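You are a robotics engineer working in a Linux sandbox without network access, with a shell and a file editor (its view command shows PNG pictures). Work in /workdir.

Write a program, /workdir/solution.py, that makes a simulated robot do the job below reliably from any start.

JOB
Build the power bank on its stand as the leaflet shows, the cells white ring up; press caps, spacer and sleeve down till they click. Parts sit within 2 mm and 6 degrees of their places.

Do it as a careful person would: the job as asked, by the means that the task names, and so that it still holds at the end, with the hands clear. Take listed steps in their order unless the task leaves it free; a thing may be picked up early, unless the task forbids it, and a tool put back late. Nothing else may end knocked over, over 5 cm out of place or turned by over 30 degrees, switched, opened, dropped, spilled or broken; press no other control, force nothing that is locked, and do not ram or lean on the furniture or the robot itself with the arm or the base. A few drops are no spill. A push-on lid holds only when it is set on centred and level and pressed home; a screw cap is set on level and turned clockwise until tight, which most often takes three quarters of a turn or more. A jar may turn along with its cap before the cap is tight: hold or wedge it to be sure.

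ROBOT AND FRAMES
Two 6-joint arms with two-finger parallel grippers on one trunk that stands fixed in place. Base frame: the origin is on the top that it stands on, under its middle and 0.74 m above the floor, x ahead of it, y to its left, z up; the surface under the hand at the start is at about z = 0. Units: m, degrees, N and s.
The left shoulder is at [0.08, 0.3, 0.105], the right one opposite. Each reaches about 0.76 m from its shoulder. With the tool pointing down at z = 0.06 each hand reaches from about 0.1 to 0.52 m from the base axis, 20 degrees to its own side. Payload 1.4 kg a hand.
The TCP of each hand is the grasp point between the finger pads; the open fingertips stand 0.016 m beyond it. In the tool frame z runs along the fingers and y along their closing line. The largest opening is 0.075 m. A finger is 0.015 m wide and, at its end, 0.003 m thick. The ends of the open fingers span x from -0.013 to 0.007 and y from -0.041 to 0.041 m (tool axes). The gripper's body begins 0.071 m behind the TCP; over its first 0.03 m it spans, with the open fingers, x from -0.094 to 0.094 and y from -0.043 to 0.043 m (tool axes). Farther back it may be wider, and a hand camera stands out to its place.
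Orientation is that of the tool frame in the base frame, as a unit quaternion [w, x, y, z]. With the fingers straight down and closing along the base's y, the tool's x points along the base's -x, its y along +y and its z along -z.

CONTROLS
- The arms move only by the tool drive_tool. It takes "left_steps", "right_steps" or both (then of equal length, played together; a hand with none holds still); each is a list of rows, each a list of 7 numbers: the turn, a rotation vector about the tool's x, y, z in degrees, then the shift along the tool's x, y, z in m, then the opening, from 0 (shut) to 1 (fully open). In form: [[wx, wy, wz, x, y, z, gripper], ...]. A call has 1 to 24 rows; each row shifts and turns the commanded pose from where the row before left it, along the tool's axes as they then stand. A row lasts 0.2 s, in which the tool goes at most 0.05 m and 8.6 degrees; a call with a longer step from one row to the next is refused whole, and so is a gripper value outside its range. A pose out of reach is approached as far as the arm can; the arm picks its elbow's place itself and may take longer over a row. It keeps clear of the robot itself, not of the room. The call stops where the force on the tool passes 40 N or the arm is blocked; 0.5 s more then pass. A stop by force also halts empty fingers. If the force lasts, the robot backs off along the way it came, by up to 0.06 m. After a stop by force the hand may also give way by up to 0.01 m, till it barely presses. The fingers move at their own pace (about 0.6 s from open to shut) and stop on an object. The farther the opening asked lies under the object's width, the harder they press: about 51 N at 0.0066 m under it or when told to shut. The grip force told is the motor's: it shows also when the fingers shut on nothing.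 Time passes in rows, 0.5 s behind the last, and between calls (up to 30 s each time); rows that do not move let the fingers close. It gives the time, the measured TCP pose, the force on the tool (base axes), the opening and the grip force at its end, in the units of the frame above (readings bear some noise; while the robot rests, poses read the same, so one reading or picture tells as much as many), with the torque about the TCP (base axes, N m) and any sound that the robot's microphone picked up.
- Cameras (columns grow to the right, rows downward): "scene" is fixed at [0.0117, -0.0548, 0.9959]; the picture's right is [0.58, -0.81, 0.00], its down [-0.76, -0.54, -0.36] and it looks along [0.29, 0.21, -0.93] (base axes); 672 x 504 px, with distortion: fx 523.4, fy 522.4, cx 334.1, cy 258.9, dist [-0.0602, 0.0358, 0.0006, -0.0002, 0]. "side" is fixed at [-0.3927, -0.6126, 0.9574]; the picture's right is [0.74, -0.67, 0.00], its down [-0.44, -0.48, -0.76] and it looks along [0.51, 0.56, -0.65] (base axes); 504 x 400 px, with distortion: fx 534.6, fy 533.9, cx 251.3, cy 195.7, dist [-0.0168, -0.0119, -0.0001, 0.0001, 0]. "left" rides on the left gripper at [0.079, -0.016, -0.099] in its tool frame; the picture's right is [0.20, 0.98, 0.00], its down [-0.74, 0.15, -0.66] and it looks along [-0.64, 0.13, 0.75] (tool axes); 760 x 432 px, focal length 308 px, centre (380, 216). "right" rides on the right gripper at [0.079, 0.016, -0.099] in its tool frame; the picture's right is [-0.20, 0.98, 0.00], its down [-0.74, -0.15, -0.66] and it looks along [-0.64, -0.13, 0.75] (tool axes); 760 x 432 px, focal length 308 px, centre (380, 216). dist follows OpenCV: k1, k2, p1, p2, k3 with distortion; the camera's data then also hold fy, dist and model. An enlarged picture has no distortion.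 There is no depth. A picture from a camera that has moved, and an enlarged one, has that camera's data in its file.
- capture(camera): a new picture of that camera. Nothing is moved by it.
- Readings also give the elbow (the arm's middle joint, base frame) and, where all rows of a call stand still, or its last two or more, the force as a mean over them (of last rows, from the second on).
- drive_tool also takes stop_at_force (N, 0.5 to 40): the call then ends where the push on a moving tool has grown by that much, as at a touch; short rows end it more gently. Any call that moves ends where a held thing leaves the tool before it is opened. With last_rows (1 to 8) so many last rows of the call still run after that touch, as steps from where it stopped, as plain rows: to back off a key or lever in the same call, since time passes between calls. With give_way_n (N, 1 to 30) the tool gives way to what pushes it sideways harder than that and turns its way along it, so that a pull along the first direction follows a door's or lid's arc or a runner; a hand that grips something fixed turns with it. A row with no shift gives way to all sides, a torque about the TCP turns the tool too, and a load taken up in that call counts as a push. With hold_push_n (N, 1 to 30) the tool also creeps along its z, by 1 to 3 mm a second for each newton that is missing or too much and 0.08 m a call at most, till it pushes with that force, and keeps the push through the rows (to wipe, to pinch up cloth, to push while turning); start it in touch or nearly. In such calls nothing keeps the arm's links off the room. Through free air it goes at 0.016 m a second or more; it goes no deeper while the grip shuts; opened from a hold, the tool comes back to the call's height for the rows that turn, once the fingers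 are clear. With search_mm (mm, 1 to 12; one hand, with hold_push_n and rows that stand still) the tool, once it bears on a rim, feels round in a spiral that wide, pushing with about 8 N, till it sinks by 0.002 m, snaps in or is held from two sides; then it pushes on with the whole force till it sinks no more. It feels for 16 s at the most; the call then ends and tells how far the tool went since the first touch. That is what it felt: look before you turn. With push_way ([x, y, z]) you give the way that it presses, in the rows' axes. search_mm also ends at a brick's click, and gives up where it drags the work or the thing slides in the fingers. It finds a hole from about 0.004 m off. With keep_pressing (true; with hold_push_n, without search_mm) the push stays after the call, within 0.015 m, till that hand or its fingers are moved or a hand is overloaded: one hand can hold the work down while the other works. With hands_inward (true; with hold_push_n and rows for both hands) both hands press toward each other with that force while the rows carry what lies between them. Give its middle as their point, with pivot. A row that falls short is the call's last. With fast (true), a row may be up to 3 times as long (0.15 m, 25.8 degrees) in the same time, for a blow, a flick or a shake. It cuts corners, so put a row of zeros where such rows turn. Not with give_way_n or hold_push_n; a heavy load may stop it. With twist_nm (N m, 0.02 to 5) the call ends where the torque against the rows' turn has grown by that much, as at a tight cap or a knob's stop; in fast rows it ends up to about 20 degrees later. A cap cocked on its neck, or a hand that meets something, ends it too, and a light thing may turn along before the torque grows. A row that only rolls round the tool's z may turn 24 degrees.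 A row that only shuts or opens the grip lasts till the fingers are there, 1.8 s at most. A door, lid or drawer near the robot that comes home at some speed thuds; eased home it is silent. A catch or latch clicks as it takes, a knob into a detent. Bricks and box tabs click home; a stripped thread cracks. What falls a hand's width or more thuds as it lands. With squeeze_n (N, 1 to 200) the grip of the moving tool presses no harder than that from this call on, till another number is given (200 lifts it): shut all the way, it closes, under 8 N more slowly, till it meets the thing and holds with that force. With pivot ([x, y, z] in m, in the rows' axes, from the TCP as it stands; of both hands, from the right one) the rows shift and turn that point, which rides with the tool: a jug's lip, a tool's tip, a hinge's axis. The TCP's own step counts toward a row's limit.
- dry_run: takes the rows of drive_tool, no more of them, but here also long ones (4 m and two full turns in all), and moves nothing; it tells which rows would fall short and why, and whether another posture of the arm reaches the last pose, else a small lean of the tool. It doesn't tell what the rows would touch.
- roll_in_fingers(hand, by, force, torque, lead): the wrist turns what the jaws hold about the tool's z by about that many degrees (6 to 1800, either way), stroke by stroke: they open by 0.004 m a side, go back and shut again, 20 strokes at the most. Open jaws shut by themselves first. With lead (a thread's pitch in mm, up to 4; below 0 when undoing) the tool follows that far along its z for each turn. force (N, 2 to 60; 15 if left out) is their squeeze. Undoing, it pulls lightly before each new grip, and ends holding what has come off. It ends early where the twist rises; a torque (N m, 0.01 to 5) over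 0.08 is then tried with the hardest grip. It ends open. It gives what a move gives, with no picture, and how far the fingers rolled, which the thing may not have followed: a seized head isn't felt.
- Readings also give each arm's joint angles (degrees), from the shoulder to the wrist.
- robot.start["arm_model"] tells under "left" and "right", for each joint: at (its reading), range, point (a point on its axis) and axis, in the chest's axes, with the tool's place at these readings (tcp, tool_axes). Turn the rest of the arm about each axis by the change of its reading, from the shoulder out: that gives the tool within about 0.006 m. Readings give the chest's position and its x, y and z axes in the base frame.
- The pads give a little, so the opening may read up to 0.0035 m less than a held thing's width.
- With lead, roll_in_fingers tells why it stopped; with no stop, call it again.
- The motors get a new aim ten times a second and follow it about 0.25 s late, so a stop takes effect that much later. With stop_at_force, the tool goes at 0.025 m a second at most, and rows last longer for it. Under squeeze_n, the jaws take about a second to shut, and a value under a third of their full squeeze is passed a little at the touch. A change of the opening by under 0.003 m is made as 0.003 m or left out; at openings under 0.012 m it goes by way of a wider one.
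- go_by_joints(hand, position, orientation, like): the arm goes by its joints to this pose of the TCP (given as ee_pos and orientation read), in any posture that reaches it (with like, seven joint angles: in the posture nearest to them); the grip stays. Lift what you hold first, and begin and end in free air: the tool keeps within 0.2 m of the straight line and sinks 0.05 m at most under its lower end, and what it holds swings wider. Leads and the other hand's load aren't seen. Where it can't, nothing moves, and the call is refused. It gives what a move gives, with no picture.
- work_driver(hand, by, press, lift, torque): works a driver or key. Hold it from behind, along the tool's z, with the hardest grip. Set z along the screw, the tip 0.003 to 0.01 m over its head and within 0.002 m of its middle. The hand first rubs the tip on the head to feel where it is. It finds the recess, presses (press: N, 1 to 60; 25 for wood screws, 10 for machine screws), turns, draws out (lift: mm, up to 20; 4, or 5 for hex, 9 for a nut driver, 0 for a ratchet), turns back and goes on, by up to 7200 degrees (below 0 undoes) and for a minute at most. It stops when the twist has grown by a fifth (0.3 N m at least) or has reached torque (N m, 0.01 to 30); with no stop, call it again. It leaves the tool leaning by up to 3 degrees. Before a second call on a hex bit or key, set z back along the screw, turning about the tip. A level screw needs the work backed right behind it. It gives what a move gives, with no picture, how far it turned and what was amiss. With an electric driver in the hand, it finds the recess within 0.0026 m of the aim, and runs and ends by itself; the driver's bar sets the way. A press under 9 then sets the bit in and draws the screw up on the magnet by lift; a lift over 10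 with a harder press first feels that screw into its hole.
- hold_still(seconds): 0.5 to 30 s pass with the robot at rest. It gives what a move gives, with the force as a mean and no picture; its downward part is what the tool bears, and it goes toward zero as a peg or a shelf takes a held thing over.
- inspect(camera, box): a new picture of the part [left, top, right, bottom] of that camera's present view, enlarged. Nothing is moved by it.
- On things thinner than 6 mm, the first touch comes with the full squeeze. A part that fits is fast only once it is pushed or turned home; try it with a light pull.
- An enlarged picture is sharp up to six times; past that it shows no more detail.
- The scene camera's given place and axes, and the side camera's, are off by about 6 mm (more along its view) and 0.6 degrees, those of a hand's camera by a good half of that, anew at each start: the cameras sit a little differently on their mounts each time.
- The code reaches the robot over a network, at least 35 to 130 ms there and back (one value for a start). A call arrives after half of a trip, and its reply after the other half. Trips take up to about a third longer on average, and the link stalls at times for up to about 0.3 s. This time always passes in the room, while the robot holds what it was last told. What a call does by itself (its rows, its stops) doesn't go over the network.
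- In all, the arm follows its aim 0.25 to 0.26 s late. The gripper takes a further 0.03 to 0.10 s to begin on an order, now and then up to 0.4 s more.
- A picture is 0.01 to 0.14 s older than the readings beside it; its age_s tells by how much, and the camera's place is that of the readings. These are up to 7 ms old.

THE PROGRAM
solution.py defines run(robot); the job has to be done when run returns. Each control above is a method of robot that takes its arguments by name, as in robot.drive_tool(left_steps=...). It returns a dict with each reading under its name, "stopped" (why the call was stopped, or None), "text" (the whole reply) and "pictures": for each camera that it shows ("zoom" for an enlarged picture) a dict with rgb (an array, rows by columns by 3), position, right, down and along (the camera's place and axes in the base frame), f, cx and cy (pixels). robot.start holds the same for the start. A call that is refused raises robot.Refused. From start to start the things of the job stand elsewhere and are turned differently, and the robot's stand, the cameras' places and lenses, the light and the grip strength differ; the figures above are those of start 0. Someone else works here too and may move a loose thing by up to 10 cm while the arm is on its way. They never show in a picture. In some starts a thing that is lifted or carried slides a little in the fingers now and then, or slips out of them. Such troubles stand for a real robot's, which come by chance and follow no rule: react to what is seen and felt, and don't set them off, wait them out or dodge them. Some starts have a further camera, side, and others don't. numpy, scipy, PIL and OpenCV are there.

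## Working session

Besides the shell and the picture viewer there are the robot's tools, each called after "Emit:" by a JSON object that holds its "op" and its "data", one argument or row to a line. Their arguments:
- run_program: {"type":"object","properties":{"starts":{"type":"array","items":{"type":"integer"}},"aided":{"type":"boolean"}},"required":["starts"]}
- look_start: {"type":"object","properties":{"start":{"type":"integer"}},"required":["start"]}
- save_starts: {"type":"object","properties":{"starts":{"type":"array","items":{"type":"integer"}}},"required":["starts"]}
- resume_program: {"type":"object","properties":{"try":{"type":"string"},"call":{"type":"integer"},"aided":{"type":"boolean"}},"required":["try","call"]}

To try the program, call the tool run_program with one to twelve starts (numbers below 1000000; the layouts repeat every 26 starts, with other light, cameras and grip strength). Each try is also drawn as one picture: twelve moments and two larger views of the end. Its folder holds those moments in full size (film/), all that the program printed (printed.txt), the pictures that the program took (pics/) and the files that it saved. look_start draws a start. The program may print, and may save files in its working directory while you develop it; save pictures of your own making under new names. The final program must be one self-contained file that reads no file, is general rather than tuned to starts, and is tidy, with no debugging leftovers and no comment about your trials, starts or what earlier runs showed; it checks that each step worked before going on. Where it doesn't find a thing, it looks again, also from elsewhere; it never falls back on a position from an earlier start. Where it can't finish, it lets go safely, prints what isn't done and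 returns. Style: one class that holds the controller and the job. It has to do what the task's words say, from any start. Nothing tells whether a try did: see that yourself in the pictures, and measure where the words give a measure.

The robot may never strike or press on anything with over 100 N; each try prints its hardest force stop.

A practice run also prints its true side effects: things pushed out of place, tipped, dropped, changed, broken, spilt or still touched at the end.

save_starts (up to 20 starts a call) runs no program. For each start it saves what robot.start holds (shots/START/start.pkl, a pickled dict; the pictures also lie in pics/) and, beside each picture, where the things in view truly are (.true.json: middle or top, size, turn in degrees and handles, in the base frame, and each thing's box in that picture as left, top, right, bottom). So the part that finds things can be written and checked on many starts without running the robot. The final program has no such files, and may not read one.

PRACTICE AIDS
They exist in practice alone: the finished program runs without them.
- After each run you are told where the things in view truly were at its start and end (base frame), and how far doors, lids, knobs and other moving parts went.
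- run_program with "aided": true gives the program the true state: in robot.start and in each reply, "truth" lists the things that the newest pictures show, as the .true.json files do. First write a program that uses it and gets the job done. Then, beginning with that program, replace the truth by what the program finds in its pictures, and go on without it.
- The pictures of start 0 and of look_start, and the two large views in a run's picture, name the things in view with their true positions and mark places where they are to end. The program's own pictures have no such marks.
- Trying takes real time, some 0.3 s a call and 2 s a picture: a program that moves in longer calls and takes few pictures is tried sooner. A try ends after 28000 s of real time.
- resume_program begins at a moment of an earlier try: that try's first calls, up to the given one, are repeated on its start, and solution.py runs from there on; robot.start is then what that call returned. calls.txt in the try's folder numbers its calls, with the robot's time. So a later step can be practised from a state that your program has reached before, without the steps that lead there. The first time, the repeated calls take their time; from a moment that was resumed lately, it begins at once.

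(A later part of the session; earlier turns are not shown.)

```bash
cd /workdir; cat src/e_room.py src/f_job.py
```

```text
# ---------------------------------------------------------------- the room

GRID = 6 * MM
LEVELS = np.arange(0, 0.34, 0.01)
COLUMNS = np.stack(np.meshgrid(*(np.arange(a, b, GRID) for a, b in BENCH.T), indexing='ij'), -1)
FEET = np.dstack([COLUMNS, np.zeros(COLUMNS.shape[:2])])
FIXTURES = [(shift(), 0.05, 0.03), (shift(), 0.025, 1.0)] + [(frame(p=base), 0.04, 0.15) for base in BASES.values()]
BASE_BOX, UPPER_ARM_RADIUS, POLE_CONE = np.array([0.041, 0.116, 0.057]), 0.053, (0.068, 0.36)
ARM_BALLS = np.array([(0.45, 0.55, 0, 0, 0, 0.04), (0, 1, 0, 0, 0, 0.05), (0, 0.75, 0.25, 0, 0, 0.04), (0, 0.5, 0.5, 0, 0, 0.04),
                      (0, 0.25, 0.75, 0, 0, 0.04), (0, 0, 1, 0, 0, 0.045), (0, 0, 0, 0, 1, 0.048)])
ROUGH_HAND = np.array([(0, 0, -10, 45, 0), (-15, 0, -60, 55, 0), (-65, 0, -60, 55, 0), (65, 0, -95, 35, 0),
                       (-44, 0, -125, 35, 0), (-44, 0, -185, 42, 0)]) * MM
HAND_CORNERS = np.array([(x, y, z) for x, w, z in ((97, 25, -88), (-95, 45, -45), (7, 45, -55), (-80, 20, -200))
                         for y in (-w, w)]) * MM


def free_heights(view, eye, ground):
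    """For each column of the bench, the lowest level through which the view sees bare ground."""
    to_camera = inv(eye)
    feet = apply(to_camera, FEET).astype(np.float32)
    heights = np.full(COLUMNS.shape[:2], np.inf)
    for z in LEVELS[LEVELS < eye[2, 3] - 0.03][::-1]:
        heights[lookup(view, ground, feet + (z * to_camera[:3, 2]).astype(np.float32))] = z
    return heights


def distance_field(heights):
    """Distances to whatever stands on the bench. What no view looks through is taken to lean back
    like the leaflets; a row in which no table shows is a wall."""
    heights = heights.copy()
    x, y = COLUMNS[..., 0], COLUMNS[..., 1]
    bare = heights == 0
    far_edge = np.where(bare, x, -np.inf).max(0)
    behind = np.maximum(x - np.maximum(grey_opening(far_edge, 25), 0.42), 0)
    heights = np.minimum(heights, np.maximum(0.03 + 2.2 * behind, np.where(x < 0.4, 0.06, 0.13 * (x < far_edge))))
    heights[(x < 0) | (np.min([np.hypot(*(COLUMNS - X[:2, 3]).T).T for X, _, _ in FIXTURES], 0) < 0.1)] = 0
    heights[y > y[:, bare.sum(0) > 10].max() - GRID] = np.inf
    across = np.stack([cv2.distanceTransform((heights <= z).astype(np.uint8), cv2.DIST_L2, 5) for z in LEVELS], -1)
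    across = np.minimum(across, 100) * GRID
    return np.stack([np.hypot(across, np.maximum(z - LEVELS - 0.005, 0)).min(-1) for z in LEVELS], -1) - np.maximum(
        heights[..., None].clip(0, 1) - LEVELS, 0) / 3


def room_distance(field, points):
    where = np.concatenate([(points[..., :2] - BENCH[0]) / GRID, points[..., 2:] / LEVELS[1]], -1)
    return map_coordinates(field, np.moveaxis(where, -1, 0), order=1, mode='nearest')


def prism_distance(X, half, height, points):
    """Signed distance of points from an upright prism with round ends that stands at pose X."""
    p = apply(inv(X), points)
    radius = min(half[1], 0.013) if half[0] > half[1] else half[1]
    a, b = np.abs(p[..., 0]) - half[0] + radius, np.abs(p[..., 1]) - half[1] + radius
    side = np.hypot(np.maximum(a, 0), np.maximum(b, 0)) + np.minimum(np.maximum(a, b), 0) - radius
    up = np.abs(p[..., 2] - height / 2) - height / 2
    return np.hypot(np.maximum(side, 0), np.maximum(up, 0)) + np.minimum(np.maximum(side, up), 0)


def hand_balls(hand, width):
    """Balls (x, y, z, radius, room to spare) that cover the gripper and the way of its closing fingers, in the tool's axes."""
    finger = np.array([(x, y, z, r, spare) for xs, y, z, r, spare in (
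        ((-3, 4), 1.4, 14.5, 1.5, 0), ((-11, -3, 5), 2, 6, 2, 0), ((-18, -7, 4), 3, -3, 3, 0),
        ((-29, -14, 1), 6, -16, 6, 1), ((-45, -24, -3), 11, -32, 11, 3), ((-80, -45, -8), 14, -50, 14, 4)) for x in xs]) * MM
    body = [(x, y, -64, 18, 5) for x in (-77, -44, -11) for y in (-27, 0, 27)]
    body += [(-29, 0, -16, 6, 1), (-45, 0, -32, 11, 3), (-80, 0, -50, 14, 4),
             (79, -16 * np.sign(hand.base[1]), -99, 20, 5), (50, 0, -90, 16, 5), (20, 0, -85, 16, 5),
             (-44, 0, -100, 30, 6), (-44, 0, -135, 30, 6), (-44, 0, -166, 36, 8), (-44, 0, -200, 36, 8)]
    finger[:, 1] += width / 2
    return np.vstack([finger, finger * [1, -1, 1, 1, 1], np.array(body) * MM])


def placed(X, balls):
    """The centres of the balls for arrays of tool poses."""
    return balls[:, :3] @ np.swapaxes(X[..., :3, :3], -1, -2) + X[..., None, :3, 3]


def body_room(hand, q):
    """How far the commanded postures keep the open hand from where the robot stops it for its own body's sake."""
    balls = hand_balls(hand, OPEN)
    X, joints = chain(hand.base, q)
    p, shoulder, arm = placed(X, balls), joints[..., :1, :], joints[..., 1:2, :] - joints[..., :1, :]
    along = np.clip(np.sum((p - shoulder) * arm, -1, keepdims=True) / UPPER_ARM ** 2, 0, 1)
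    gaps = [np.linalg.norm(p - shoulder - along * arm, axis=-1) - UPPER_ARM_RADIUS,
            np.hypot(p[..., 0], p[..., 1]) - POLE_CONE[0] + POLE_CONE[1] * p[..., 2]]
    for base in BASES.values():
        over = np.abs(p - base) - BASE_BOX
        gaps.append(np.linalg.norm(np.maximum(over, 0), axis=-1) + np.minimum(over.max(-1), 0))
    return (np.min(gaps, 0) - balls[:, 3]).min(-1)


def load_balls(X, shape):
    """Balls on the surface of a held thing."""
    counts = np.ceil((shape.high - shape.low) / 0.028).astype(int) + 1
    r = 2 * MM
    points = list(itertools.product(*(np.linspace(a + r, b - r, n) for a, b, n in zip(shape.low, shape.high, counts))))
    return np.c_[apply(X, points), np.full(len(points), r), np.zeros(len(points))]


def arm_balls(base, q, carried):
    """Centres, radii and wanted spare room of the balls that the tool carries and of those on the arm."""
    X, joints = chain(base, q)
    return (np.concatenate([placed(X, carried), ARM_BALLS[:, :5] @ joints], -2), np.r_[carried[:, 3], ARM_BALLS[:, 5]],
            np.r_[carried[:, 4], np.full(len(ARM_BALLS), 0.01)])


# ---------------------------------------------------------------- the job

DOWN = turn(EY, np.pi)
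FLIPS = np.array([np.eye(4), turn(EZ, np.pi)])
TIP = 16 * MM


def resting(kind, axis, degrees):
    """The pose of a part that lies on the table, turned over about the axis, with its middle over the origin."""
    over = turn(axis, degrees * DEG)
    corners = apply(over, MODELS[kind].corners)
    return shift(*-(corners.min(0) + corners.max(0))[:2] / 2, -corners[:, 2].min()) @ over


def grips(width, tips, along=(0,), leans=range(-30, 41, 10), bite=0.0, spin=0, roll=0, cost=0):
    """Grips on a part that rests rolled about its length: how wide it is there, the fingertips' heights and
    their places along it (mm). The fingers close across the part turned by spin, and lean about a point that
    is a bite behind their tips (degrees)."""
    return [Record(pose=flat(x * MM, 0, (z + max(bite, 4 * abs(np.sin(lean * DEG)))) * MM, spin * DEG)
                   @ turn(EY, -lean * DEG) @ DOWN @ shift(z=bite * MM - TIP),
                   width=width * MM, roll=roll, cost=cost + abs(x) / 10)
            for z in tips for x in along for lean in leans]


def part(kind, seats=(), lead=0, sink=0, fitting=(), carrying=(), turning=(), squeeze=0, guides=(), press=None,
         waits=0.0, tumbles=(), twins=(0, 180)):
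    """A part's data, lengths in mm. Seats: x and z on the stand. Lead: how high over its seat it first meets
    its place. Sink: how far it then goes in by the shoulder alone. Its grips serve for fitting it, only for
    carrying it, or only for turning it over between the hands. Guides: the parts that show its place.
    Press: 'held', or the height and the gap at which the fingertips press it home. Waits: the height at which
    it is laid out. Tumbles: the turns after which it also lies still."""
    shape, holds = MODELS[kind], [*fitting, *carrying, *turning]
    middle = shift(z=shape.bodies[0][0][:, 2].mean())
    return Record(kind=kind, seats=[shift(x * MM, 0, z * MM) for x, z in seats], lead=lead * MM, sink=sink * MM,
                  grips=np.array([inv(resting(kind, EX, hold.roll)) @ hold.pose for hold in holds]),
                  widths=np.array([hold.width for hold in holds]), costs=np.array([hold.cost for hold in holds]),
                  fitting=slice(len(fitting)), upright=slice(len(fitting) + len(carrying)), squeeze=squeeze,
                  guides=guides, press=press, waits=shift(z=waits * MM), thin=shape.high[2] < 0.02,
                  rests=[np.eye(4)] + [resting(kind, *tumble) for tumble in tumbles],
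                  twins=[middle @ turn(EX, a * DEG) @ inv(middle) for a in twins])


def overturned(width, tips, thickness, along=(0, -32, 32)):
    """The grips on a long part that lies upside down or on its side."""
    return grips(width, [tips], along, roll=180) + grips(thickness, [width - 12], along[:1], roll=90, cost=2)


ALONG = (0, -32, 32)
PARTS = {p.kind: p for p in (
    part('stand', twins=[0]),
    part('holder', twins=[0]),
    part('foot cap', [(0, 14)], 4.5, 1.5, grips(29.4, [2.6], ALONG), [], overturned(29.4, 3, 9.8),
         20, ('stand',), (5, 0), waits=13, tumbles=[(EX, 180)]),
    part('plate', [(0, 19)], 7.5, 1, grips(21.4, [-0.6], ALONG), [], overturned(21.4, 0, 3),
         15, ('stand',), waits=13, tumbles=[(EX, 180)]),
    part('spacer', [(0, 21)], 6, 4, grips(22.2, [10]), grips(22.2, [10], ALONG[1:]),
         grips(22.2, [10], ALONG, roll=180) + grips(22, [10], (-10.5, 10.5), roll=90),
         30, ('stand',), 'held', tumbles=[(EX, 90)], twins=(0, 90, 180, 270)),
    part('cell', [(x, 22) for x in ROW], 21, 6, grips(18.4, [50], leans=range(-100, 101, 10), bite=6), [],
         grips(18.4, [50], leans=range(-105, 106, 15), bite=6, roll=180),
         25, ('spacer', 'stand', 'cell'), tumbles=[(EY, 90)]),
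    part('bridge', [(0, 79.5)], 7.5, 6, grips(25.4, [3.5], ALONG), [], overturned(25.4, 3, 10.3),
         25, ('spacer', 'stand', 'cell'), waits=2.5),
    part('board', [(0, 89.8)], 4.7, 2, grips(18.5, [-1.7], ALONG) + grips(6.6, [3.5], PORTS, cost=2), [],
         overturned(18.5, 5, 2.5), 15, ('bridge', 'stand'), waits=13),
    part('sleeve', [(0, 19)], 71, 6, grips(29.4, [60, 46, 33]) + grips(29.4, [25], leans=(0, 10), cost=1), grips(29.4, [60], ALONG[1:]), [],
         30, ('bridge', 'stand', 'board'), 'held', tumbles=[(EX, 90)]),
    part('top cap', [(0, 101.5)], 4, 2, grips(29.4, [3.8], ALONG), grips(29.4, [1.5], ALONG), overturned(29.4, 1, 7),
         20, ('sleeve', 'stand'), (7, 14), tumbles=[(EX, 180)]),
    part('dust cap', [(x, 103.5) for x in PORTS], 5, 3, grips(12, [5]),
         grips(20, [4], leans=range(-60, 61, 10), spin=90, cost=1), grips(6, [5.6], roll=180),
         15, ('top cap', 'sleeve'), (9, 0), tumbles=[(EX, 59), (EX, 90), (EX, 180)]))}

# Where there is no room for a straight grip, the fingers come askew, and the part gives way as they close.
SKEWS = np.array([shift(z=TIP) @ turn(axis, a * DEG) @ shift(z=-TIP)
                  for axis, angles in ((EX, (0, -15, 15, -30, 30)), (EZ, (-18, 18))) for a in angles])
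SKEW_COSTS = np.array([0, 5, 5, 10, 10, 6, 6])
MEETINGS = np.array([flat(x, y, 0.19, yaw * DEG) @ turn(EY, -lean * DEG) @ DOWN @ turn(EZ, roll * DEG)
                     for x in (0.23, 0.29) for y in (-0.05, 0.05) for yaw in range(-90, 91, 30)
                     for lean in (40, 65, 90) for roll in range(-90, 91, 30)])
PASSING = 30
LOOKALIKES = (('spacer', 'top cap'), ('foot cap', 'holder', 'fingers'))
PEEKS = np.array([turn(EZ, yaw * DEG) @ turn(EY, lean * DEG) @ DOWN @ shift(0.015, 0, -0.09)
                  for yaw in range(0, 360, 20) for lean in (-30, -15, 0, 15, 30)])
SEARCH_ORDER = ['stand', 'plate', 'sleeve', 'top cap', 'bridge', 'board', 'spacer', 'holder', 'foot cap',
                *['dust cap'] * 2, *['cell'] * 5]

# The sleeve is too wide to be gripped as it lies. One finger dips into an open end, under the upper wall,
# and tips it up about its far edge till the wall is in line with the fingers and can be pinched.
ENDS = np.array([np.eye(4), shift(z=86 * MM) @ turn(EY, np.pi)])
RIM, FAR_EDGE, BITE = shift(0, 14.1 * MM, 86 * MM), shift(y=-14.7 * MM), 20 * MM
DIPS = np.array([28, 35, 42]) * DEG
PINCHES = np.array([shift(x * MM, 0, -BITE) @ turn(EY, lean * DEG) @ DOWN @ flip @ shift(z=-TIP)
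                    for x in (-22, 0, 22) for lean in range(-45, 46, 15) for flip in FLIPS])


def hooking(dip, share):
    """In the lying sleeve's axes: where a pinch is counted from, when that share of the tipping is done."""
    tipped = FAR_EDGE @ turn(EX, -share * dip) @ inv(FAR_EDGE)
    return tipped @ RIM @ turn(EX, (share - 1) * dip) @ shift(y=(1 - share) * BITE * np.tan(dip) / 2)


BEFORE, HOOKED, TIPPED = (np.array([hooking(dip, share) @ shift(z=back) @ PINCHES for dip in DIPS])
                          for share, back in ((0, BITE + 14 * MM), (0, 0), (1, 0)))
HOOK_COSTS = np.array([[-6], [-4], [4]]) + (PINCHES[:, 0, 3] / 0.025) ** 2

SIGNS = {'left': np.array([-1, 1, 1, 1, 1, -1]), 'right': np.array([1, 1, 1, 1, -1, 1])}
FRICTION = np.array([0.4, 1.0, 0.75, 0.55, 0.45, 0.35]) * DEG
SCATTER = np.array([0.1, 0.2, 0.27, 0.15, 0.08, 0.13]) * DEG
BACK = np.array([1.3, 1.5, 1.8, 1.5, 1.3, 1.5]) * DEG
OFFSETS = np.array([1.6, 0.8, 1.0, 3, 2, 3.5]) * DEG
DRIFT = np.array([0.15, 0.35, 0.2, 0.2, 0.15, 0.15]) * DEG
PLAY = 0.1 * DEG
STILL, SLIP = np.zeros((6, 6)), spread(4, 0.1, 4, 0.5, 7, 0.3)
SHOVE = spread(6, 6, 0.1, 0.1, 0.1, 3)
LOOKOUTS = ((60, 60), (-45, 60), (60, -45), (0, 0), (-80, 30), (30, -80))


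def symmetries(kind, X):
    """The turns about its own axis after which a thing at pose X looks the same and can be gripped."""
    if kind == 'cell':
        level = np.arctan2(X[2, 1], X[2, 0])
        return np.array([turn(EZ, level + a * DEG) for a in range(0, 360, 15 if abs(X[2, 2]) > 0.7 else 180)])
    return FLIPS[:1] if kind == 'sleeve' and X[2, 2] < 0.7 else FLIPS


def laid(part, X):
    """The poses in which a part lies still on the table, at the place and in the direction that it has at pose X."""
    shape = MODELS[part.kind]
    long = np.argmax(shape.high - shape.low)
    return [flat(*apply(X, shape.middle)[:2], 0, np.arctan2(*X[1::-1, long]) - np.arctan2(*rest[1::-1, long])) @ flip @ rest
            for rest in part.rests for flip in FLIPS[:1 + (abs(rest[2, 2]) < 0.9)]]


def depth_of(X, shape, grip):
    """How far the fingertips reach down beside a thing at pose X."""
    return apply(X, shape.corners)[:, 2].max() - apply(X @ grip, EZ * TIP)[2] + 5 * MM * np.sin(tilt_of(X @ grip @ DOWN))


def upward(X):
    """The steepest way along which the fingers of a tool at pose X can be drawn off what lies between them."""
    return unit(EZ - X[:3, 1] * X[2, 1])


def tip_height(X, width):
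    """The height of the lower fingertip (with a negative width, of the upper one), for arrays of tool poses."""
    return X[..., 2, 3] + TIP * X[..., 2, 2] - np.abs(X[..., 2, 1]) * width / 2 - np.abs(X[..., 2, 0]) * 4 * MM


def lever(shape):
    """How far from its middle a part's fit is felt."""
    return min(1.8 * (shape.high[0] - shape.high[1]), 0.048)


def sideways(miss, shape):
    """How far a miss puts the worse end of a part aside."""
    return np.hypot(miss[0], abs(miss[1]) + lever(shape) * abs(miss[5]))


def excess(amount, scale):
    return (np.maximum(amount, 0) / scale) ** 2


def eased(count):
    return (1 - np.cos(np.arange(1, count + 1) * np.pi / count)) / 2


def best_turns(rates, miss):
    """The joint turns, the shoulder's left out, that promise the least miss when their own scatter is counted."""
    options = []
    for chosen in itertools.product((0, 1), (0,), (0, 1), (0, 1), (0, 1), (0, 1)):
        A = rates * chosen
        turns = -np.linalg.solve(A.T @ A + 20 * np.eye(6), A.T @ miss)
        if any(chosen):
            options.append((np.sum((miss + A @ turns) ** 2) + 0.4 * np.sum((A * SCATTER) ** 2), turns * chosen))
    return min(options, key=lambda option: option[0])[1]


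def level_spread(X, *sigma):
    """A spread along the base's axes, carried into those of the pose X."""
    A = adjoint(frame(X[:3, :3].T))
    return A @ spread(*sigma) @ A.T


def finger_spread(X, cov):
    """A spread about the fingertips along the tool's axes, carried into those of a thing held at pose X."""
    A = adjoint(inv(X) @ shift(z=TIP - 4 * MM))
    return A @ cov @ A.T
```

```bash
cd /workdir; sed -n 1,380p src/g_class.py
```

```text
class Trouble(Exception):
    """A step has not worked."""


class PowerBankBuilder:
    """Keeps one Kalman estimate of the arms' errors, the cameras and the parts, and builds by it."""

    def __init__(self, robot):
        self.robot, self.reading = robot, robot.start
        self.cov, self.nodes = np.zeros((0, 0)), []
        self.hands = [self.new_hand(name) for name in BASES]
        self.scene = self.new_camera('scene', None, spread(7, 7, 12, 0.7, 0.7, 0.7))
        self.things = [self.new_node(kind, None, None, np.eye(6), shape=MODELS[kind], part=PARTS[kind], seat=None,
                                     last=None, tried=[], strayed=False) for kind in SEARCH_ORDER]
        self.stand = self.things[0]
        self.stand.seat = np.eye(4)
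        self.heights, self.cards = np.full(COLUMNS.shape[:2], np.inf), np.zeros(COLUMNS.shape[:2], bool)
        self.field, self.clicks, self.failures, self.attempt, self.caution = None, 0, [], None, 0.004
        self.setbacks = (Trouble, robot.Refused, np.linalg.LinAlgError)

    # ------------------------------------------------------------ the estimate

    def new_node(self, kind, parent, pose, cov, **more):
        node = Record(kind=kind, parent=parent, pose=pose, slot=slice(len(self.cov), len(self.cov) + len(cov)), **more)
        self.cov = block_diag(self.cov, cov)
        self.nodes.append(node)
        return node

    def new_hand(self, name):
        """A hand's errors are a lasting offset and a passing play for each joint."""
        hand = self.new_node('hand', None, None, np.diag(np.r_[OFFSETS, np.full(6, PLAY)] ** 2), name=name,
                             base=BASES[name], error=np.zeros((2, 6)), read=self.joints(name),
                             sag=np.zeros(6), friction=FRICTION, lag_cov=np.tile(np.diag([0.5 * DEG, 0.15 * DEG]) ** 2, (6, 1, 1)), opening=OPEN, held=None, anchored=False)
        hand.aim = hand.read
        hand.camera = self.new_camera(name, hand, spread(4, 4, 4, 0.4, 0.4, 0.4))
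        return hand

    def new_camera(self, name, parent, cov):
        picture = self.robot.start['pictures'][name]
        gain = table_gain(picture['rgb'])
        return self.new_node('camera', parent, inv(self.pose(parent)) @ camera_pose(picture), cov, name=name,
                             gain=np.ones(3) if gain is None else gain, f=picture['f'],
                             centre=np.array([picture['cx'], picture['cy']]), size=np.array(picture['rgb'].shape[1::-1]))

    def pose(self, node):
        if node is None:
            return np.eye(4)
        if node.kind == 'hand':
            return forward(node.base, node.read + node.error.sum(0))
        return self.pose(node.parent) @ node.pose

    def rates(self, node):
        """How a node moves, in its own axes, with each error of the estimate."""
        if node is None:
            return np.zeros((6, len(self.cov)))
        rates = self.rates(node.parent)
        if node.kind == 'hand':
            rates[:, node.slot] = np.tile(jacobian(node.base, node.read + node.error.sum(0)), 2)
        else:
            rates = adjoint(inv(node.pose)) @ rates
            rates[:, node.slot] += np.eye(6)
        return rates

    def relative(self, a, b):
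        """The pose of b in the axes of a, and its rates."""
        Z = inv(self.pose(a)) @ self.pose(b)
        return Z, self.rates(b) - adjoint(inv(Z)) @ self.rates(a)

    def doubt(self, a, b):
        """How far from its estimate b may well be, as seen from a."""
        H = self.relative(a, b)[1][:3]
        return np.sqrt(np.trace(H @ self.cov @ H.T))

    def update(self, H, information, pull):
        PH = self.cov @ H.T
        gain = PH @ np.linalg.inv(np.eye(len(H)) + information @ H @ PH)
        self.cov = self.cov - gain @ information @ PH.T
        self.cov = (self.cov + self.cov.T) / 2
        change = gain @ pull
        for node in self.nodes:
            if node.kind == 'hand':
                node.error = node.error + change[node.slot].reshape(2, 6)
            elif node.pose is not None:
                node.pose = nudge(node.pose, change[node.slot])

    def expect(self, a, b, X, *sigma):
        """Takes it as measured that b has the pose X in the axes of a."""
        Z, H = self.relative(a, b)
        information = np.linalg.inv(spread(*sigma))
        self.update(H, information, information @ offset(Z, X))

    def restart(self, node, parent, pose, cov):
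        node.parent, node.pose = parent, pose
        self.cov[node.slot], self.cov[:, node.slot] = 0, 0
        self.cov[node.slot, node.slot] = cov

    def redefine(self, node, parent, pose, H):
        T = np.eye(len(self.cov))
        T[node.slot] = H
        node.parent, node.pose, self.cov = parent, pose, T @ self.cov @ T.T

    def attach(self, node, parent):
        self.redefine(node, parent, *self.relative(parent, node))

    def loosen(self, node, cov):
        self.cov[node.slot, node.slot] += cov

    def found(self, *kinds):
        return [t for t in self.things if t.pose is not None and (not kinds or t.kind in kinds)]

    def distance(self, thing, points):
        return prism_distance(self.pose(thing), thing.shape.high, thing.shape.high[2], points)

    def built(self, *kinds):
        return [t for t in self.found(*kinds) if t.seat is not None]

    # ------------------------------------------------------------ seeing

    def photograph(self, camera, things=()):
        """All of a camera's view, or the part of it that shows the given things."""
        low, high = np.zeros(2), camera.size
        if things:
            where = np.vstack([pixels(camera, apply(self.relative(camera, t)[0], t.shape.corners)) for t in things])
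            where = np.clip(where, 0, camera.size)
            half = camera.size / 2 * np.clip(np.max((np.ptp(where, axis=0) + 40) / camera.size), 0.25 if camera.parent else 0.17, 1)
            middle = np.clip((where.min(0) + where.max(0)) / 2, half, camera.size - half)
            low, high = middle - half, middle + half
        picture = self.robot.inspect(camera=camera.name, box=np.r_[low, high].tolist())['pictures']['zoom']
        gain = table_gain(picture['rgb'])
        camera.gain = camera.gain if gain is None else gain
        return Record(image=picture['rgb'] * camera.gain.astype(np.float32), f=picture['f'], camera=camera,
                      centre=np.array([picture['cx'], picture['cy']]) - 0.5,
                      fingers=[(inv(camera.pose), jaws(self.width(camera.parent)), 1.0 * MM)] if camera.parent else [])

    def overview(self):
        """A sharp view from the scene camera."""
        whole = self.robot.capture(camera='scene')['pictures']['scene']
        tile = self.scene.size / 3
        boxes = [np.clip(np.r_[tile * at - 3, tile * np.add(at, 1) + 3], 0, np.tile(self.scene.size, 2))
                 for at in itertools.product(range(3), repeat=2)]
        view = mosaic(whole, [self.robot.inspect(camera='scene', box=b.tolist())['pictures']['zoom'] for b in boxes], 3)
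        view.camera, view.fingers = self.scene, []
        self.loosen(self.scene, spread(0.5, 0.5, 0.5, 0.03, 0.03, 0.03))
        return view

    def kept(self, view):
        """Ties a hand's view to the place where it was taken, so that it still serves after the hand has moved."""
        node = self.new_node('camera', view.camera, np.eye(4), STILL)
        self.attach(node, None)
        view.camera = node
        return view

    def blockers(self, view, thing, Z):
        """The fingers and the things that may stand before the given one in the view."""
        def extent(X, shape):
            middle = apply(X, (shape.low + shape.high) / 2)
            return unit(middle), np.arcsin(min(np.linalg.norm(shape.high - shape.low) / 2 / np.linalg.norm(middle), 1))

        way, size = extent(Z, thing.shape)
        blockers, to_camera = list(view.fingers), inv(self.pose(view.camera))
        for other in self.found():
            Y = to_camera @ self.pose(other)
            other_way, other_size = extent(Y, other.shape)
            open_to_view = other is thing or other is self.stand or (other.kind, thing.kind) == ('foot cap', 'plate')
            if not open_to_view and way @ other_way > np.cos(size + other_size):
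                blockers.append((Y, other.shape, 0.5 * MM))
        return blockers

    def absorb(self, view, thing, fit):
        Z, H = self.relative(view.camera, thing)
        slop = spread(0.1, 0.1, 0.15, 0.3, 0.3, 100) if thing.kind == 'cell' else spread(0.1, 0.1, 0.15, 0.2, 0.1, 0.1)
        soften = np.linalg.inv((5 if thing.kind in ('stand', 'holder') else 1) * np.eye(6) + fit.information @ slop)
        self.update(H, soften @ fit.information, soften @ (fit.information @ offset(Z, fit.pose) + fit.pull))

    def measure(self, view, thing, moved):
        """The fit of a thing in the view, where enough of it shows."""
        Z, H = self.relative(view.camera, thing)
        if not np.any(inside(view, pixels(view, apply(Z, thing.shape.corners)))):
            return None
        prior = 1.5 * (H @ self.cov @ H.T + moved) + spread(0.4, 0.4, 0.4, 0.3, 0.3, 0.3)
        fit = fit_pose(view, Z, thing.shape, prior, self.blockers(view, thing, Z))
        self.note('observe', view, thing, Z, fit, fit is not None and fit.match > 0.6)
        if fit and np.trace(prior[:3, :3]) > 0.016 ** 2:
            return fit if fit.match + min(fit.share, 0.75) / 2 > 1.13 else None
        return fit if fit and (fit.share >= 0.15 or fit.count >= 25 and fit.match > 0.8) else None

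    def observe(self, view, thing, least=0.6, moves=(STILL,)):
        """Corrects the estimate by how the thing shows in the view, and tells whether it does. It may have
        moved by any of the given spreads, but each wider one has to fit clearly better."""
        best = None
        for moved in moves:
            fit = self.measure(view, thing, moved) if least < 1 else None
            if fit and fit.match >= least:
                best, least = (fit, moved), fit.match
            least += 0.1
        if best:
            self.loosen(thing, best[1])
            self.absorb(view, thing, best[0])
        return best is not None

    def study_fingers(self, hand):
        """Finds where the camera sits on the hand, from the fingertips in its view."""
        shape = jaws(self.width(hand))
        tips = self.new_node('tips', hand, np.eye(4), STILL, shape=model(shape.bodies[:2]))
        for things in ([], [tips]):
            view = self.photograph(hand.camera, things)
            Z, H = self.relative(hand.camera, hand)
            fit = fit_pose(view, Z, shape, 1.5 * H @ self.cov @ H.T + spread(0.3, 0.3, 0.3, 0.1, 0.1, 0.1))
            if fit and fit.match > 0.85:
                self.absorb(view, hand, fit)

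    def read_label(self, view, sleeve):
        """Gives the sleeve the axes in which its label, a little nearer to the top end, fits best."""
        Z = self.relative(view.camera, sleeve)[0]
        fits = [fit_pose(view, Z @ end, sleeve.shape, spread(2, 2, 2, 1, 1, 1), view.fingers) for end in ENDS]
        self.note('label', [fit and round(fit.match, 2) for fit in fits])
        self.relabel(sleeve, ENDS[np.argmax([fit.match if fit else 0 for fit in fits])])

    def read_ends(self, views, cell):
        """Turns the cell's axes over where its white ring shows at the other end, and tells whether it does."""
        upright, overturned = (sum(cell_end(view, self.relative(view.camera, cell)[0] @ twin) for view in views)
                               for twin in cell.part.twins)
        self.note('ends', upright, overturned)
        if overturned > upright:
            self.relabel(cell, cell.part.twins[1])
        return overturned > upright

    def candidates(self, view, thing):
        """Fits of the thing at the places where its colour shows, each with a score."""
        eye, part, shape = self.pose(view.camera), thing.part, thing.shape
        rests = part.rests if thing.kind == 'sleeve' else [part.waits]
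        found = []
        for rest in rests:
            upright = rest[2, 2] > 0.7
            spin = 0.01 if thing.kind == 'cell' and upright else 5
            sigma = (5, 5, 7, 0.7, 0.7, spin) if view.camera is self.scene else (6, 6, 10, 2.5, 2.5, spin)
            places = likely_places(coarsened(view), eye, thing.kind, rest, SEARCH_ORDER.count(thing.kind) + 3)
            for X in (place @ flip @ rest for place in places for flip in FLIPS[:2 - upright]):
                fit = None if self.taken(X, shape) else fit_pose(view, inv(eye) @ X, shape, level_spread(X, *sigma), view.fingers)
                if fit:
                    found.append(Record(view=view, fit=fit, place=X, score=fit.match * min(1, fit.share / 0.7)))
        return found

    def taken(self, X, shape):
        """Whether a known thing or the robot itself is where the shape would be."""
        middle = apply(X, (shape.low + shape.high) / 2)
        return (any(self.distance(t, middle) < 0.012 for t in self.found())
                or any(prism_distance(Y, (r, r), height, middle) < 0.003 for Y, r, height in FIXTURES))

    def search(self, views):
        """Looks for the missing things in the views."""
        options, unseen = {}, []
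        for thing in (t for t in self.things if t.pose is None and t.last is None):
            if thing.kind not in options:
                options[thing.kind] = sorted((c for view in views for c in self.candidates(view, thing) if c.score > 0.62),
                                             key=lambda c: c.score + 0.1 * (c.view.camera is self.scene))
            while options[thing.kind] and thing.pose is None:
                best = options[thing.kind].pop()
                eye = self.pose(best.view.camera)
                X = eye @ best.fit.pose
                way = X[:3, 3] - eye[:3, 3]
                rest = flat(*(eye[:3, 3] + way * (best.place[2, 3] - eye[2, 3]) / way[2]),
                            yaw_of(X @ inv(best.place))) @ frame(best.place[:3, :3])
                if not self.taken(rest, thing.shape):
                    self.restart(thing, None, rest, STILL)
                    self.unsure(thing, 40, 2.5 if thing.kind == 'bridge' else 0.4, 0.3, 10)
                    self.absorb(best.view, thing, best.fit)
                    self.note('adopt', best.view, thing, best.fit.pose, best.fit, True)
                    unseen += [(view, thing) for view in views if view is not best.view and not self.observe(view, thing, 0.85)]
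        for view, thing in unseen:
            self.observe(view, thing, 0.7)

    def carve(self, view):
        """Notes as free whatever the view looks through on its way to the table or a known thing."""
        eye = self.pose(view.camera)
        coarse = coarsened(view)
        ground = cv2.morphologyEx(coloured(coarse, 'table', 'card').astype(np.uint8), cv2.MORPH_OPEN, np.ones((3, 3), np.uint8))
        for thing in self.found():
            if view.camera is self.scene or thing.part.thin:
                ground |= silhouette(coarse, inv(eye) @ self.pose(thing), thing.shape, 0.006)
        ground = cv2.morphologyEx(ground, cv2.MORPH_CLOSE, np.ones((7, 7), np.uint8))
        self.heights = np.minimum(self.heights, free_heights(coarse, eye, ground > 0))
        if view.camera is self.scene:
            self.cards |= lookup(coarse, coloured(coarse, 'card'), apply(inv(eye), FEET))
        for thing in self.found():
            X, height = self.pose(thing), thing.shape.high[2]
            self.heights[prism_distance(X, thing.shape.high, height, FEET + EZ * apply(X, EZ * height / 2)[2]) < 0.012] = 0
        self.field = None

    def survey(self):
        """Folds the arms and finds the parts and the free room."""
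        views = []
        for hand in self.hands:
            bearing = hand.read[0]
            self.anchor(hand)
            self.move(hand, [self.stance(hand, bearing, 0.32, 10), self.stance(hand, bearing)])
            self.study_fingers(hand)
        for bearings in ((0, 45), (20, 60)):
            for inward in bearings:
                for hand in self.hands:
                    self.move(hand, [self.stance(hand, -np.sign(hand.base[1]) * inward * DEG)])
                views += [self.kept(self.photograph(hand.camera)) for hand in self.hands] + [self.overview()]
            self.search(views)
            if all(t.pose is not None for t in self.things if t.kind != 'holder'):
                break
        if self.stand.pose is None:
            raise Trouble('the stand is not in sight')
        for view in views:
            if self.doubt(view.camera, self.stand) < 0.008:
                self.carve(view)

    # ------------------------------------------------------------ things that have fallen or were moved

    def miss(self, thing):
        """Notes that a thing is no longer where it was."""
        thing.last = apply(self.pose(thing), thing.shape.middle)
        self.note('LOST', thing, thing.last)
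        thing.pose, thing.seat, thing.strayed = None, None, True

    def gone(self, view, thing):
        """Whether bare ground shows in the view where the thing should be."""
        shown = silhouette(coarsened(view), self.relative(view.camera, thing)[0], thing.shape, 0)
        bare = coloured(coarsened(view), 'table', 'card')[shown]
        return len(bare) > 50 and bare.mean() > (0.7 if thing.part.thin and thing.part.seats else 0.35)

    def sights(self, views, thing):
        """Each view with its camera's pose and its votes for the missing thing."""
        alike = next((kinds for kinds in LOOKALIKES if thing.kind in kinds), [thing.kind])
        sights = []
        for view in views:
            eye, coarse = self.pose(view.camera), coarsened(view)
            shapes = [(inv(eye) @ self.pose(other), other.shape) for other in self.found(*alike) if other is not thing]
            shapes += [(X, Record(corners=points)) for X, fingers, _ in view.fingers for points, _ in fingers.bodies if 'fingers' in alike]
            explained = np.zeros(coarse.image.shape[:2], bool)
            for X, shape in shapes:
                explained |= silhouette(coarse, X, shape, 0.003)
            sights.append((coarse, eye, colour_votes(coarse, thing.kind, explained, coarse.f / eye[2, 3])))
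        return sights

    def close_views(self, thing):
        """Takes a hand to two places over the thing, from which it sees two sides of it at a slant."""
        eyes = np.array([(PEEKS @ hand.camera.pose)[:, :3, 3] for hand in self.hands])
        costs = excess(52 * DEG - np.arccos(unit(eyes)[..., 2]), (5 if thing.kind == 'dust cap' else 15) * DEG)
        costs += 3 * min(len(thing.tried), 3) * np.random.default_rng(len(thing.tried)).random(costs.shape)
        for _ in range(2):
            middle = apply(self.pose(thing), thing.shape.middle) + EZ * 0.3 * max(thing.shape.high[2] - 0.02, 0)
            X, lines = frame(p=middle) @ PEEKS, middle + np.multiply.outer(np.linspace(0.1, 0.6, 10), eyes)
            screened = np.any([self.distance(other, lines) < 0.008 for other in self.found() if other is not thing], (0, 1))
            total = self.crowding(X, 0, self.strain(X, 0) + costs + 15 * screened, [], OPEN)
            if total.min() > 70:
                raise Trouble('a place cannot be seen from close by')
            h, k = np.unravel_index(total.argmin(), total.shape)
            hand = self.hands[h]
            hand.opening = OPEN
            self.park(self.mate(hand))
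            self.travel(hand, self.posture(hand, X[k]))
            costs += 30 * np.exp(-np.sum((eyes - eyes[h, k]) ** 2, -1) / 0.09 ** 2)
            costs[1 - h] += 5
            yield hand

    def identify(self, thing, poses, views):
        """Gives the thing the pose that explains the most edges in the views: one of the given ones, either way
        up, or a rest on the table at their place. In doubt it rests, and upright."""
        def suppose(X, tilt):
            A = adjoint(shift(*thing.shape.middle) @ frame(X[:3, :3].T))
            self.restart(thing, None, X, A @ spread(4, 4, 4, tilt, tilt, 5) @ A.T)

        def rated(X, tilt):
            suppose(X, tilt)
            option = Record(pose=X, tilt=tilt, fitted=X, match=0, least=1, score=0)
            for view in views:
                if fit := self.measure(view, thing, STILL):
                    option.score += fit.count * max(2 * fit.match - 1, 0) * (1.2 if X[2, 2] > 0.7 else 1) * (1.1 if tilt == 1 else 1)
                    option.least = min(option.least, fit.match)
                    if (match := fit.match * min(fit.share / 0.6, 1)) > option.match:
                        option.match, option.fitted = match, self.pose(view.camera) @ fit.pose
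            return option
```

```bash
cd /workdir; sed -n 381,681p src/g_class.py
```

```text
        twins = thing.part.twins
        options = [rated(X @ twin, 6) for X in poses for twin in twins] + [rated(X, 1) for X in laid(thing.part, poses[0])]
        for option in sorted(options, key=lambda option: option.score)[-2:]:
            options += [rated(option.fitted @ twin, 3) for twin in twins]
        self.note('identify', thing, ' '.join('%d%s:%d/%d' % (tilt_of(o.pose) / DEG, 'r' * (o.tilt == 1), o.score, o.match * 100) for o in options))
        best = max(options, key=lambda option: option.score)
        suppose(best.pose, best.tilt)
        if best.match < 0.7 or best.least < 0.55 or not any([self.observe(view, thing) for view in views]):
            return False
        if thing.kind == 'cell':
            self.read_ends(views, thing)
        X = self.pose(thing)
        lowest = apply(X, thing.shape.corners)[:, 2].min()
        if lowest < 3 * MM:
            self.update(X[2:3, :3] @ self.rates(thing)[:3], np.eye(1) / (0.5 * MM) ** 2, [-lowest / (0.5 * MM) ** 2])
        return True

    def leads(self, thing, views):
        """Rough poses of the missing thing: first the least tried, and of those the ones near its last place."""
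        def best(region):
            return [X for X, merit in likely_poses(sights, thing.shape, thing.part.rests, region, 0.05)[:3] if merit > 0.06]

        def tries(X, places):
            return sum(np.linalg.norm((apply(X, thing.shape.middle) - place)[:2]) < 0.03 for place in places)

        sights, everywhere = self.sights(views, thing), np.c_[BENCH, [0, 0.03 + self.stack_height()]]
        poses, before = best(everywhere), len(thing.tried)
        if thing.last is not None:
            near = np.clip(thing.last + [[-0.13, -0.13, -1], [0.13, 0.13, 0.02]], *everywhere)
            poses = (best(near) or [shift(*thing.last[:2])]) + poses
        for X in sorted(poses, key=lambda X: tries(X, thing.tried)):
            middle = apply(X, thing.shape.middle)
            fresh = tries(X, thing.tried) < 3 and not tries(X, thing.tried[before:])
            if fresh and room_distance(self.room(), middle[None] + 0.04 * EZ) > 0:
                self.note('rough', thing, middle)
                yield X
                thing.tried.append(middle)

    def examine(self, thing, X, views):
        """Looks from close by whether the thing lies near the pose X."""
        shape, wide, close = thing.shape, [], []
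        self.restart(thing, None, X, STILL)
        region = apply(X, shape.middle) + np.outer([-1, 1], [0.08, 0.08, 0.05])
        for hand in self.close_views(thing):
            wide.append(self.kept(self.photograph(hand.camera)))
            for other in self.found('stand', 'holder'):
                if other is not thing:
                    self.observe(wide[-1], other, 0.8)
            poses = likely_poses(self.sights(wide + views, thing), shape, thing.part.rests, region, 0.004)[:3]
            if poses[0][1] > 0.03:
                self.restart(thing, None, poses[0][0], STILL)
            close.append(self.kept(self.photograph(hand.camera, [thing])))
        self.note('closeup', thing, wide, close, views, [X for X, _ in poses])
        return self.identify(thing, [X for X, _ in poses], close)

    def track_down(self, thing, views):
        """Finds a thing that may lie anyhow: roughly by its colour, then by its edges."""
        for X in self.leads(thing, views):
            try:
                if self.examine(thing, X, views):
                    thing.last = None
                    return
            except Trouble as trouble:
                print(f'{thing.kind}: {trouble}')
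                self.let_go()
            thing.pose = None

    def in_place(self, thing, overview):
        """Whether a fitted part still sits in its seat, as far as the overview or else a look from close by shows."""
        if self.observe(overview, thing, 0.8):
            return True
        for hand in self.close_views(thing):
            self.observe(self.photograph(hand.camera), self.stand)
            fit = self.measure(self.photograph(hand.camera, [thing]), thing, STILL)
            if fit is None or fit.match > 0.6 or fit.share < 0.3:
                return True
        return False

    def stack_height(self):
        return max(t.seat[2, 3] + t.shape.high[2] for t in self.built())

    # ------------------------------------------------------------ moving

    def joints(self, name):
        angles = np.array(self.reading[name + '_joint angles'])[[0, 1, 3, 4, 5, 6]]
        return (angles - [0, 0, 90, 0, 90, 0]) * SIGNS[name] * DEG

    def width(self, hand):
        return self.reading[hand.name + '_width']

    def take_reading(self, reading):
        """A joint that has turned has a new play, and its offset has changed a little."""
        self.reading = reading
        self.clicks += reading['text'].count('snap')
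        for hand in self.hands:
            read = self.joints(hand.name)
            travel, hand.read = np.abs(read - hand.read), read
            stays = np.exp(-travel / (0.6 * DEG))
            keep = np.ones(len(self.cov))
            keep[hand.slot] = np.r_[np.ones(6), stays]
            self.cov *= np.outer(keep, keep)
            hand.error[1] *= stays
            drift = DRIFT ** 2 * (travel + 0.5 * travel[1:4].sum())
            self.loosen(hand, np.diag(np.r_[drift, PLAY ** 2 * (1 - stays ** 2)]))

    def anchor(self, hand):
        """Makes the present pose the commanded one, from which all rows are counted."""
        aim = hand.read
        X = forward(hand.base, aim)
        self.take_reading(self.robot.go_by_joints(hand=hand.name, position=X[:3, 3].tolist(),
                                                  orientation=np.roll(Rotation.from_matrix(X[:3, :3]).as_quat(), 1).tolist(),
                                                  like=list(self.reading[hand.name + '_joint angles'])))
        hand.aim, hand.anchored = aim, True

    def send(self, hand, aims, **options):
        """Leads the arm's command through the given joint angles. Close to the robot's body it asks first."""
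        path = [hand.aim]
        for goal in aims:
            count = next(n for n in itertools.count(2) if np.all(strides(hand.base, np.linspace(path[-1], goal, n)) <= 1.05))
            path += list(np.linspace(path[-1], goal, count)[1:])
        for first in range(0, len(path) - 1, 24):
            stretch = np.array(path[first:first + 25])
            rows = {hand.name + '_steps': [[*(d[3:] / DEG).tolist(), *d[:3].tolist(), hand.opening / OPEN]
                                           for d in steps(hand.base, stretch)]}
            if hand.anchored and body_room(hand, stretch).min() < 0.015 and 'fall short' in self.robot.dry_run(**rows)['text']:
                self.caution += 0.004
                raise Trouble(f'the {hand.name} arm would meet the robot')
            self.take_reading(self.robot.drive_tool(**rows, **options))
            if self.reading['stopped'] or 'out of reach' in self.reading['text']:
                hand.aim, hand.anchored = hand.read, False
                if 'left the tool' in self.reading['text'] and hand.held:
                    self.lose(hand)
                raise Trouble(f'the {hand.name} arm was stopped: {self.reading["stopped"] or "out of reach"}')
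            hand.aim = stretch[-1]

    def follow(self, hand, goals, scatter=2.0, **options):
        """Leads each joint through the goals, ahead of them by the angle that its friction takes. What is
        missed at the end corrects the tracked command and the friction, unless scatter is None (in touch)."""
        goals = np.array(goals)
        still = np.abs(goals - hand.read).max(0) < 0.06 * DEG
        aims, at, side, run, total = [], hand.read, np.zeros(6), np.zeros(6), 0
        for goal in goals:
            way = np.where(still | (np.abs(goal - at) < 1e-6), side, np.sign(goal - at))
            run, total = np.abs(goal - at) + run * (way == side), total + np.abs(goal - at).max()
            at, side = goal, way
            aims.append(np.clip(goal + hand.sag + hand.friction * side, *LIMITS))
        trail = np.array([hand.aim] + aims)
        try:
            self.send(hand, aims, **options)
            if scatter and np.abs(goals[-1] - hand.read).max() > 5 * DEG:
                raise Trouble(f'the {hand.name} arm is blocked')
        except Trouble:
            if 'left the tool' not in self.reading['text']:
                self.send(hand, trail[max(np.abs(trail - hand.read).sum(1).argmin() - 1, 0)::-1])
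            raise
        hand.lag_cov += np.diag([0.2 * DEG, 0.12 * DEG]) ** 2 * total
        if scatter:
            rates = np.c_[np.ones(6), side] * (run > 0.8 * DEG)[:, None]
            PH = np.einsum('jab,jb->ja', hand.lag_cov, rates)
            gain = PH / (np.sum(PH * rates, 1) + (scatter * SCATTER) ** 2)[:, None]
            change = gain * np.clip(goals[-1] - hand.read, -2 * DEG, 2 * DEG)[:, None]
            hand.lag_cov -= gain[:, :, None] * PH[:, None]
            hand.sag = np.clip(hand.sag + change[:, 0], -3.5 * DEG, 3.5 * DEG)
            hand.friction = np.clip(hand.friction + change[:, 1], 0.3 * FRICTION, 2 * FRICTION)

    def move(self, hand, stops, pace=1.0, **options):
        """Turns the joints to each stop in turn, easing in and out."""
        goals = [hand.read]
        for stop in stops:
            count = int(strides(hand.base, np.linspace(goals[-1], stop, 5)).sum(0).max() * 1.6 / pace) + 2
            goals += list(goals[-1] + np.outer(eased(count), stop - goals[-1]))
        self.follow(hand, goals[1:], **options)

    def glide(self, hand, X, speed=0.03, **options):
        """Takes the tool along a straight line to the pose X."""
        start = self.pose(hand)
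        d = offset(start, X)
        count = int(max(np.linalg.norm(d[:3]), 0.15 * np.linalg.norm(d[3:])) / speed / 0.2) + 3
        self.follow(hand, [self.posture(hand, nudge(start, t * d)) for t in eased(count)], **options)

    def approach(self, hand, goal):
        """Brings the joints that are off the goal to it, slowly and always from the same side."""
        back = BACK * (np.abs(goal - hand.read) > 1e-9)
        start = np.maximum(goal - back, LIMITS[0])
        self.follow(hand, [*(hand.read + np.outer(eased(3 + int(np.abs(start - hand.read).max() / (3 * DEG))), start - hand.read)),
                           *(goal + np.outer(np.linspace(1, 0, 10) ** 2, start - goal))], 1.0)

    def lower(self, hand, X, within):
        """Takes the tool straight down to the pose X, and mends its height with the shoulder."""
        self.glide(hand, X, 0.02)
        for _ in range(7):
            miss = offset(X, self.pose(hand))
            self.note('lowered', miss)
            high = self.pose(hand)[2, 3] - X[2, 3]
            if abs(miss[0]) > 3.5 * MM or abs(miss[1]) > 2.5 * MM:
                self.glide(hand, frame(p=0.008 * upward(X)) @ X)
                self.glide(hand, X, 0.01)
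            elif abs(high) > within:
                self.approach(hand, hand.read + np.eye(6)[1] * high / self.reach(hand))
            else:
                return

    def reach(self, hand):
        """The shoulder's lever."""
        return np.linalg.norm(self.pose(hand)[:2, 3] - hand.base[:2]) - SHOULDER[0]

    def grip(self, hand, opening, **options):
        hand.opening = float(np.clip(opening, 0, OPEN))
        self.send(hand, [hand.aim], **options)

    def posture(self, hand, X):
        """The joint readings that bring the tool to the pose X, or as near to it as they can."""
        inward = unit((hand.base - X[:3, 3]) * [1, 1, 0] - EZ * max(X[2, 3] - 0.2, 0))
        for k in range(40):
            q = inverse(hand.base, frame(p=inward * 0.01 * k) @ X)
            if np.all(np.isfinite(q)):
                return np.clip(q - hand.error.sum(0), LIMITS[0] + DEG, LIMITS[1] - DEG)
        raise Trouble('a pose is out of reach')

    def stance(self, hand, bearing, radius=0.2, lean=3):
        """The folded arm, its hand over everything on the table."""
        return inverse(hand.base, flat(*hand.base, bearing) @ shift(radius, 0, 0.165) @ turn(EY, -lean * DEG) @ DOWN)

    def room(self):
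        if self.field is None:
            self.field = distance_field(self.heights)
        return self.field

    def clearance(self, hand, q, near=(), width=None):
        """The room that the arm has to spare in each posture. The fingers may touch the near things. With
        a width, it is that of the empty hand, so wide open, when the other arm is out of the way."""
        q, carried = np.nan_to_num(q), hand_balls(hand, width or max(hand.opening, self.width(hand)))
        if hand.held and not width:
            carried = np.vstack([carried, load_balls(hand.held.pose, hand.held.shape)])
        centres, radii, spare = arm_balls(hand.base, q + hand.error.sum(0), carried)
        gaps = np.minimum(room_distance(self.room(), centres) + 0.005, centres[..., 2] + 0.01 * (radii < 0.004))
        for X, radius, height in FIXTURES:
            own = (np.arange(len(radii)) >= len(carried)) & np.allclose(X[:3, 3], hand.base)
            gaps = np.minimum(gaps, prism_distance(X, (radius, radius), height, centres) - np.minimum(radii, 0.015) + own)
        for thing in self.found():
            if all(thing is not h.held for h in self.hands):
                exempt = (radii < 0.015) * any(thing is t for t in near)
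                gaps = np.minimum(gaps, self.distance(thing, centres) + exempt)
        if not width:
            mate = self.mate(hand)
            for centre, radius, _ in zip(*arm_balls(mate.base, mate.read + mate.error.sum(0), ROUGH_HAND)):
                gaps = np.minimum(gaps, np.linalg.norm(centres - centre, axis=-1) - radius - 0.02)
        return np.minimum((gaps - radii - spare).min(-1), body_room(hand, q + hand.sag) - self.caution)

    def mate(self, hand):
        return self.hands[hand is self.hands[0]]

    def route(self, hand, goal):
        """Stops on a clear way to the goal: lifted and drawn in as far as the things on the way demand."""
        def lifted(q):
            X = forward(hand.base, q + hand.error.sum(0))
            inward = unit((hand.base - X[:3, 3]) * [1, 1, 0])
            room = max(np.linalg.norm(X[:2, 3] - hand.base[:2]) - 0.2, -0.1)
            return [q] + [self.posture(hand, frame(p=EZ * up + inward * min(back, room)) @ X)
                          for up in (0.03, 0.06, 0.1, 0.15, 0.2) for back in (0, 0.06, 0.14, 0.3) if back < 2 * up]

        ends = np.array([hand.read, goal])
        tips, slim = forward(hand.base, ends)[:, :3, 3], np.minimum(self.clearance(hand, ends), 0.02)

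        def spare(a, b):
            q = np.linspace(a, b, int(np.abs(b - a).max() / (4 * DEG)) + 3)
            away = np.linalg.norm(forward(hand.base, q)[:, None, :3, 3] - tips, axis=2)
            wanted = np.minimum(slim - 0.003 + 0.12 * away, 0.022).min(1)
            return min((self.clearance(hand, q) - wanted).min(), 0)

        def length(a, b):
            return np.abs((b - a) * [2, 3, 2, 1, 1, 0.7]).max() + 0.1 * (a is not b)

        starts, finishes = ([(q, spare(end, q) if k else 0) for k, q in enumerate(lifted(end))] for end in ends)
        ways = sorted(itertools.product(starts, finishes), key=lambda w: (
            length(starts[0][0], w[0][0]) + length(w[0][0], w[1][0]) + length(w[1][0], finishes[0][0])))
        best, stops = -np.inf, None
        for (a, room_a), (b, room_b) in ways:
            if min(room_a, room_b) > best and (room := min(room_a, room_b, spare(a, b))) > best:
                best, stops = room, [a, b, goal]
            if best == 0:
                break
        self.note('route', hand, best, stops)
        return [q for q, before in zip(stops, [hand.read] + stops) if np.abs(q - before).max() > 1e-9], best

    def travel(self, hand, goal):
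        if not hand.anchored and self.clearance(hand, hand.read) > 0.008:
            self.anchor(hand)
        stops, room = self.route(hand, goal)
        if room < -0.015:
            raise Trouble(f'the {hand.name} arm has no clear way')
        if stops:
            self.move(hand, stops, 0.3 if room < -0.004 else 0.8 if hand.held else 1.0)

    def park(self, hand, outward=60):
        """Folds the arm and swings it outward by so many degrees, or as near to that as there is room."""
        stances = np.array([self.stance(hand, np.sign(hand.base[1]) * a * DEG) for a in np.linspace(outward, 0, 5)])
        best = stances[np.minimum(self.clearance(hand, stances, width=OPEN), 0.03).argmax()]
        if np.abs(best - hand.read).max() > 3 * DEG:
            self.travel(hand, best)
```

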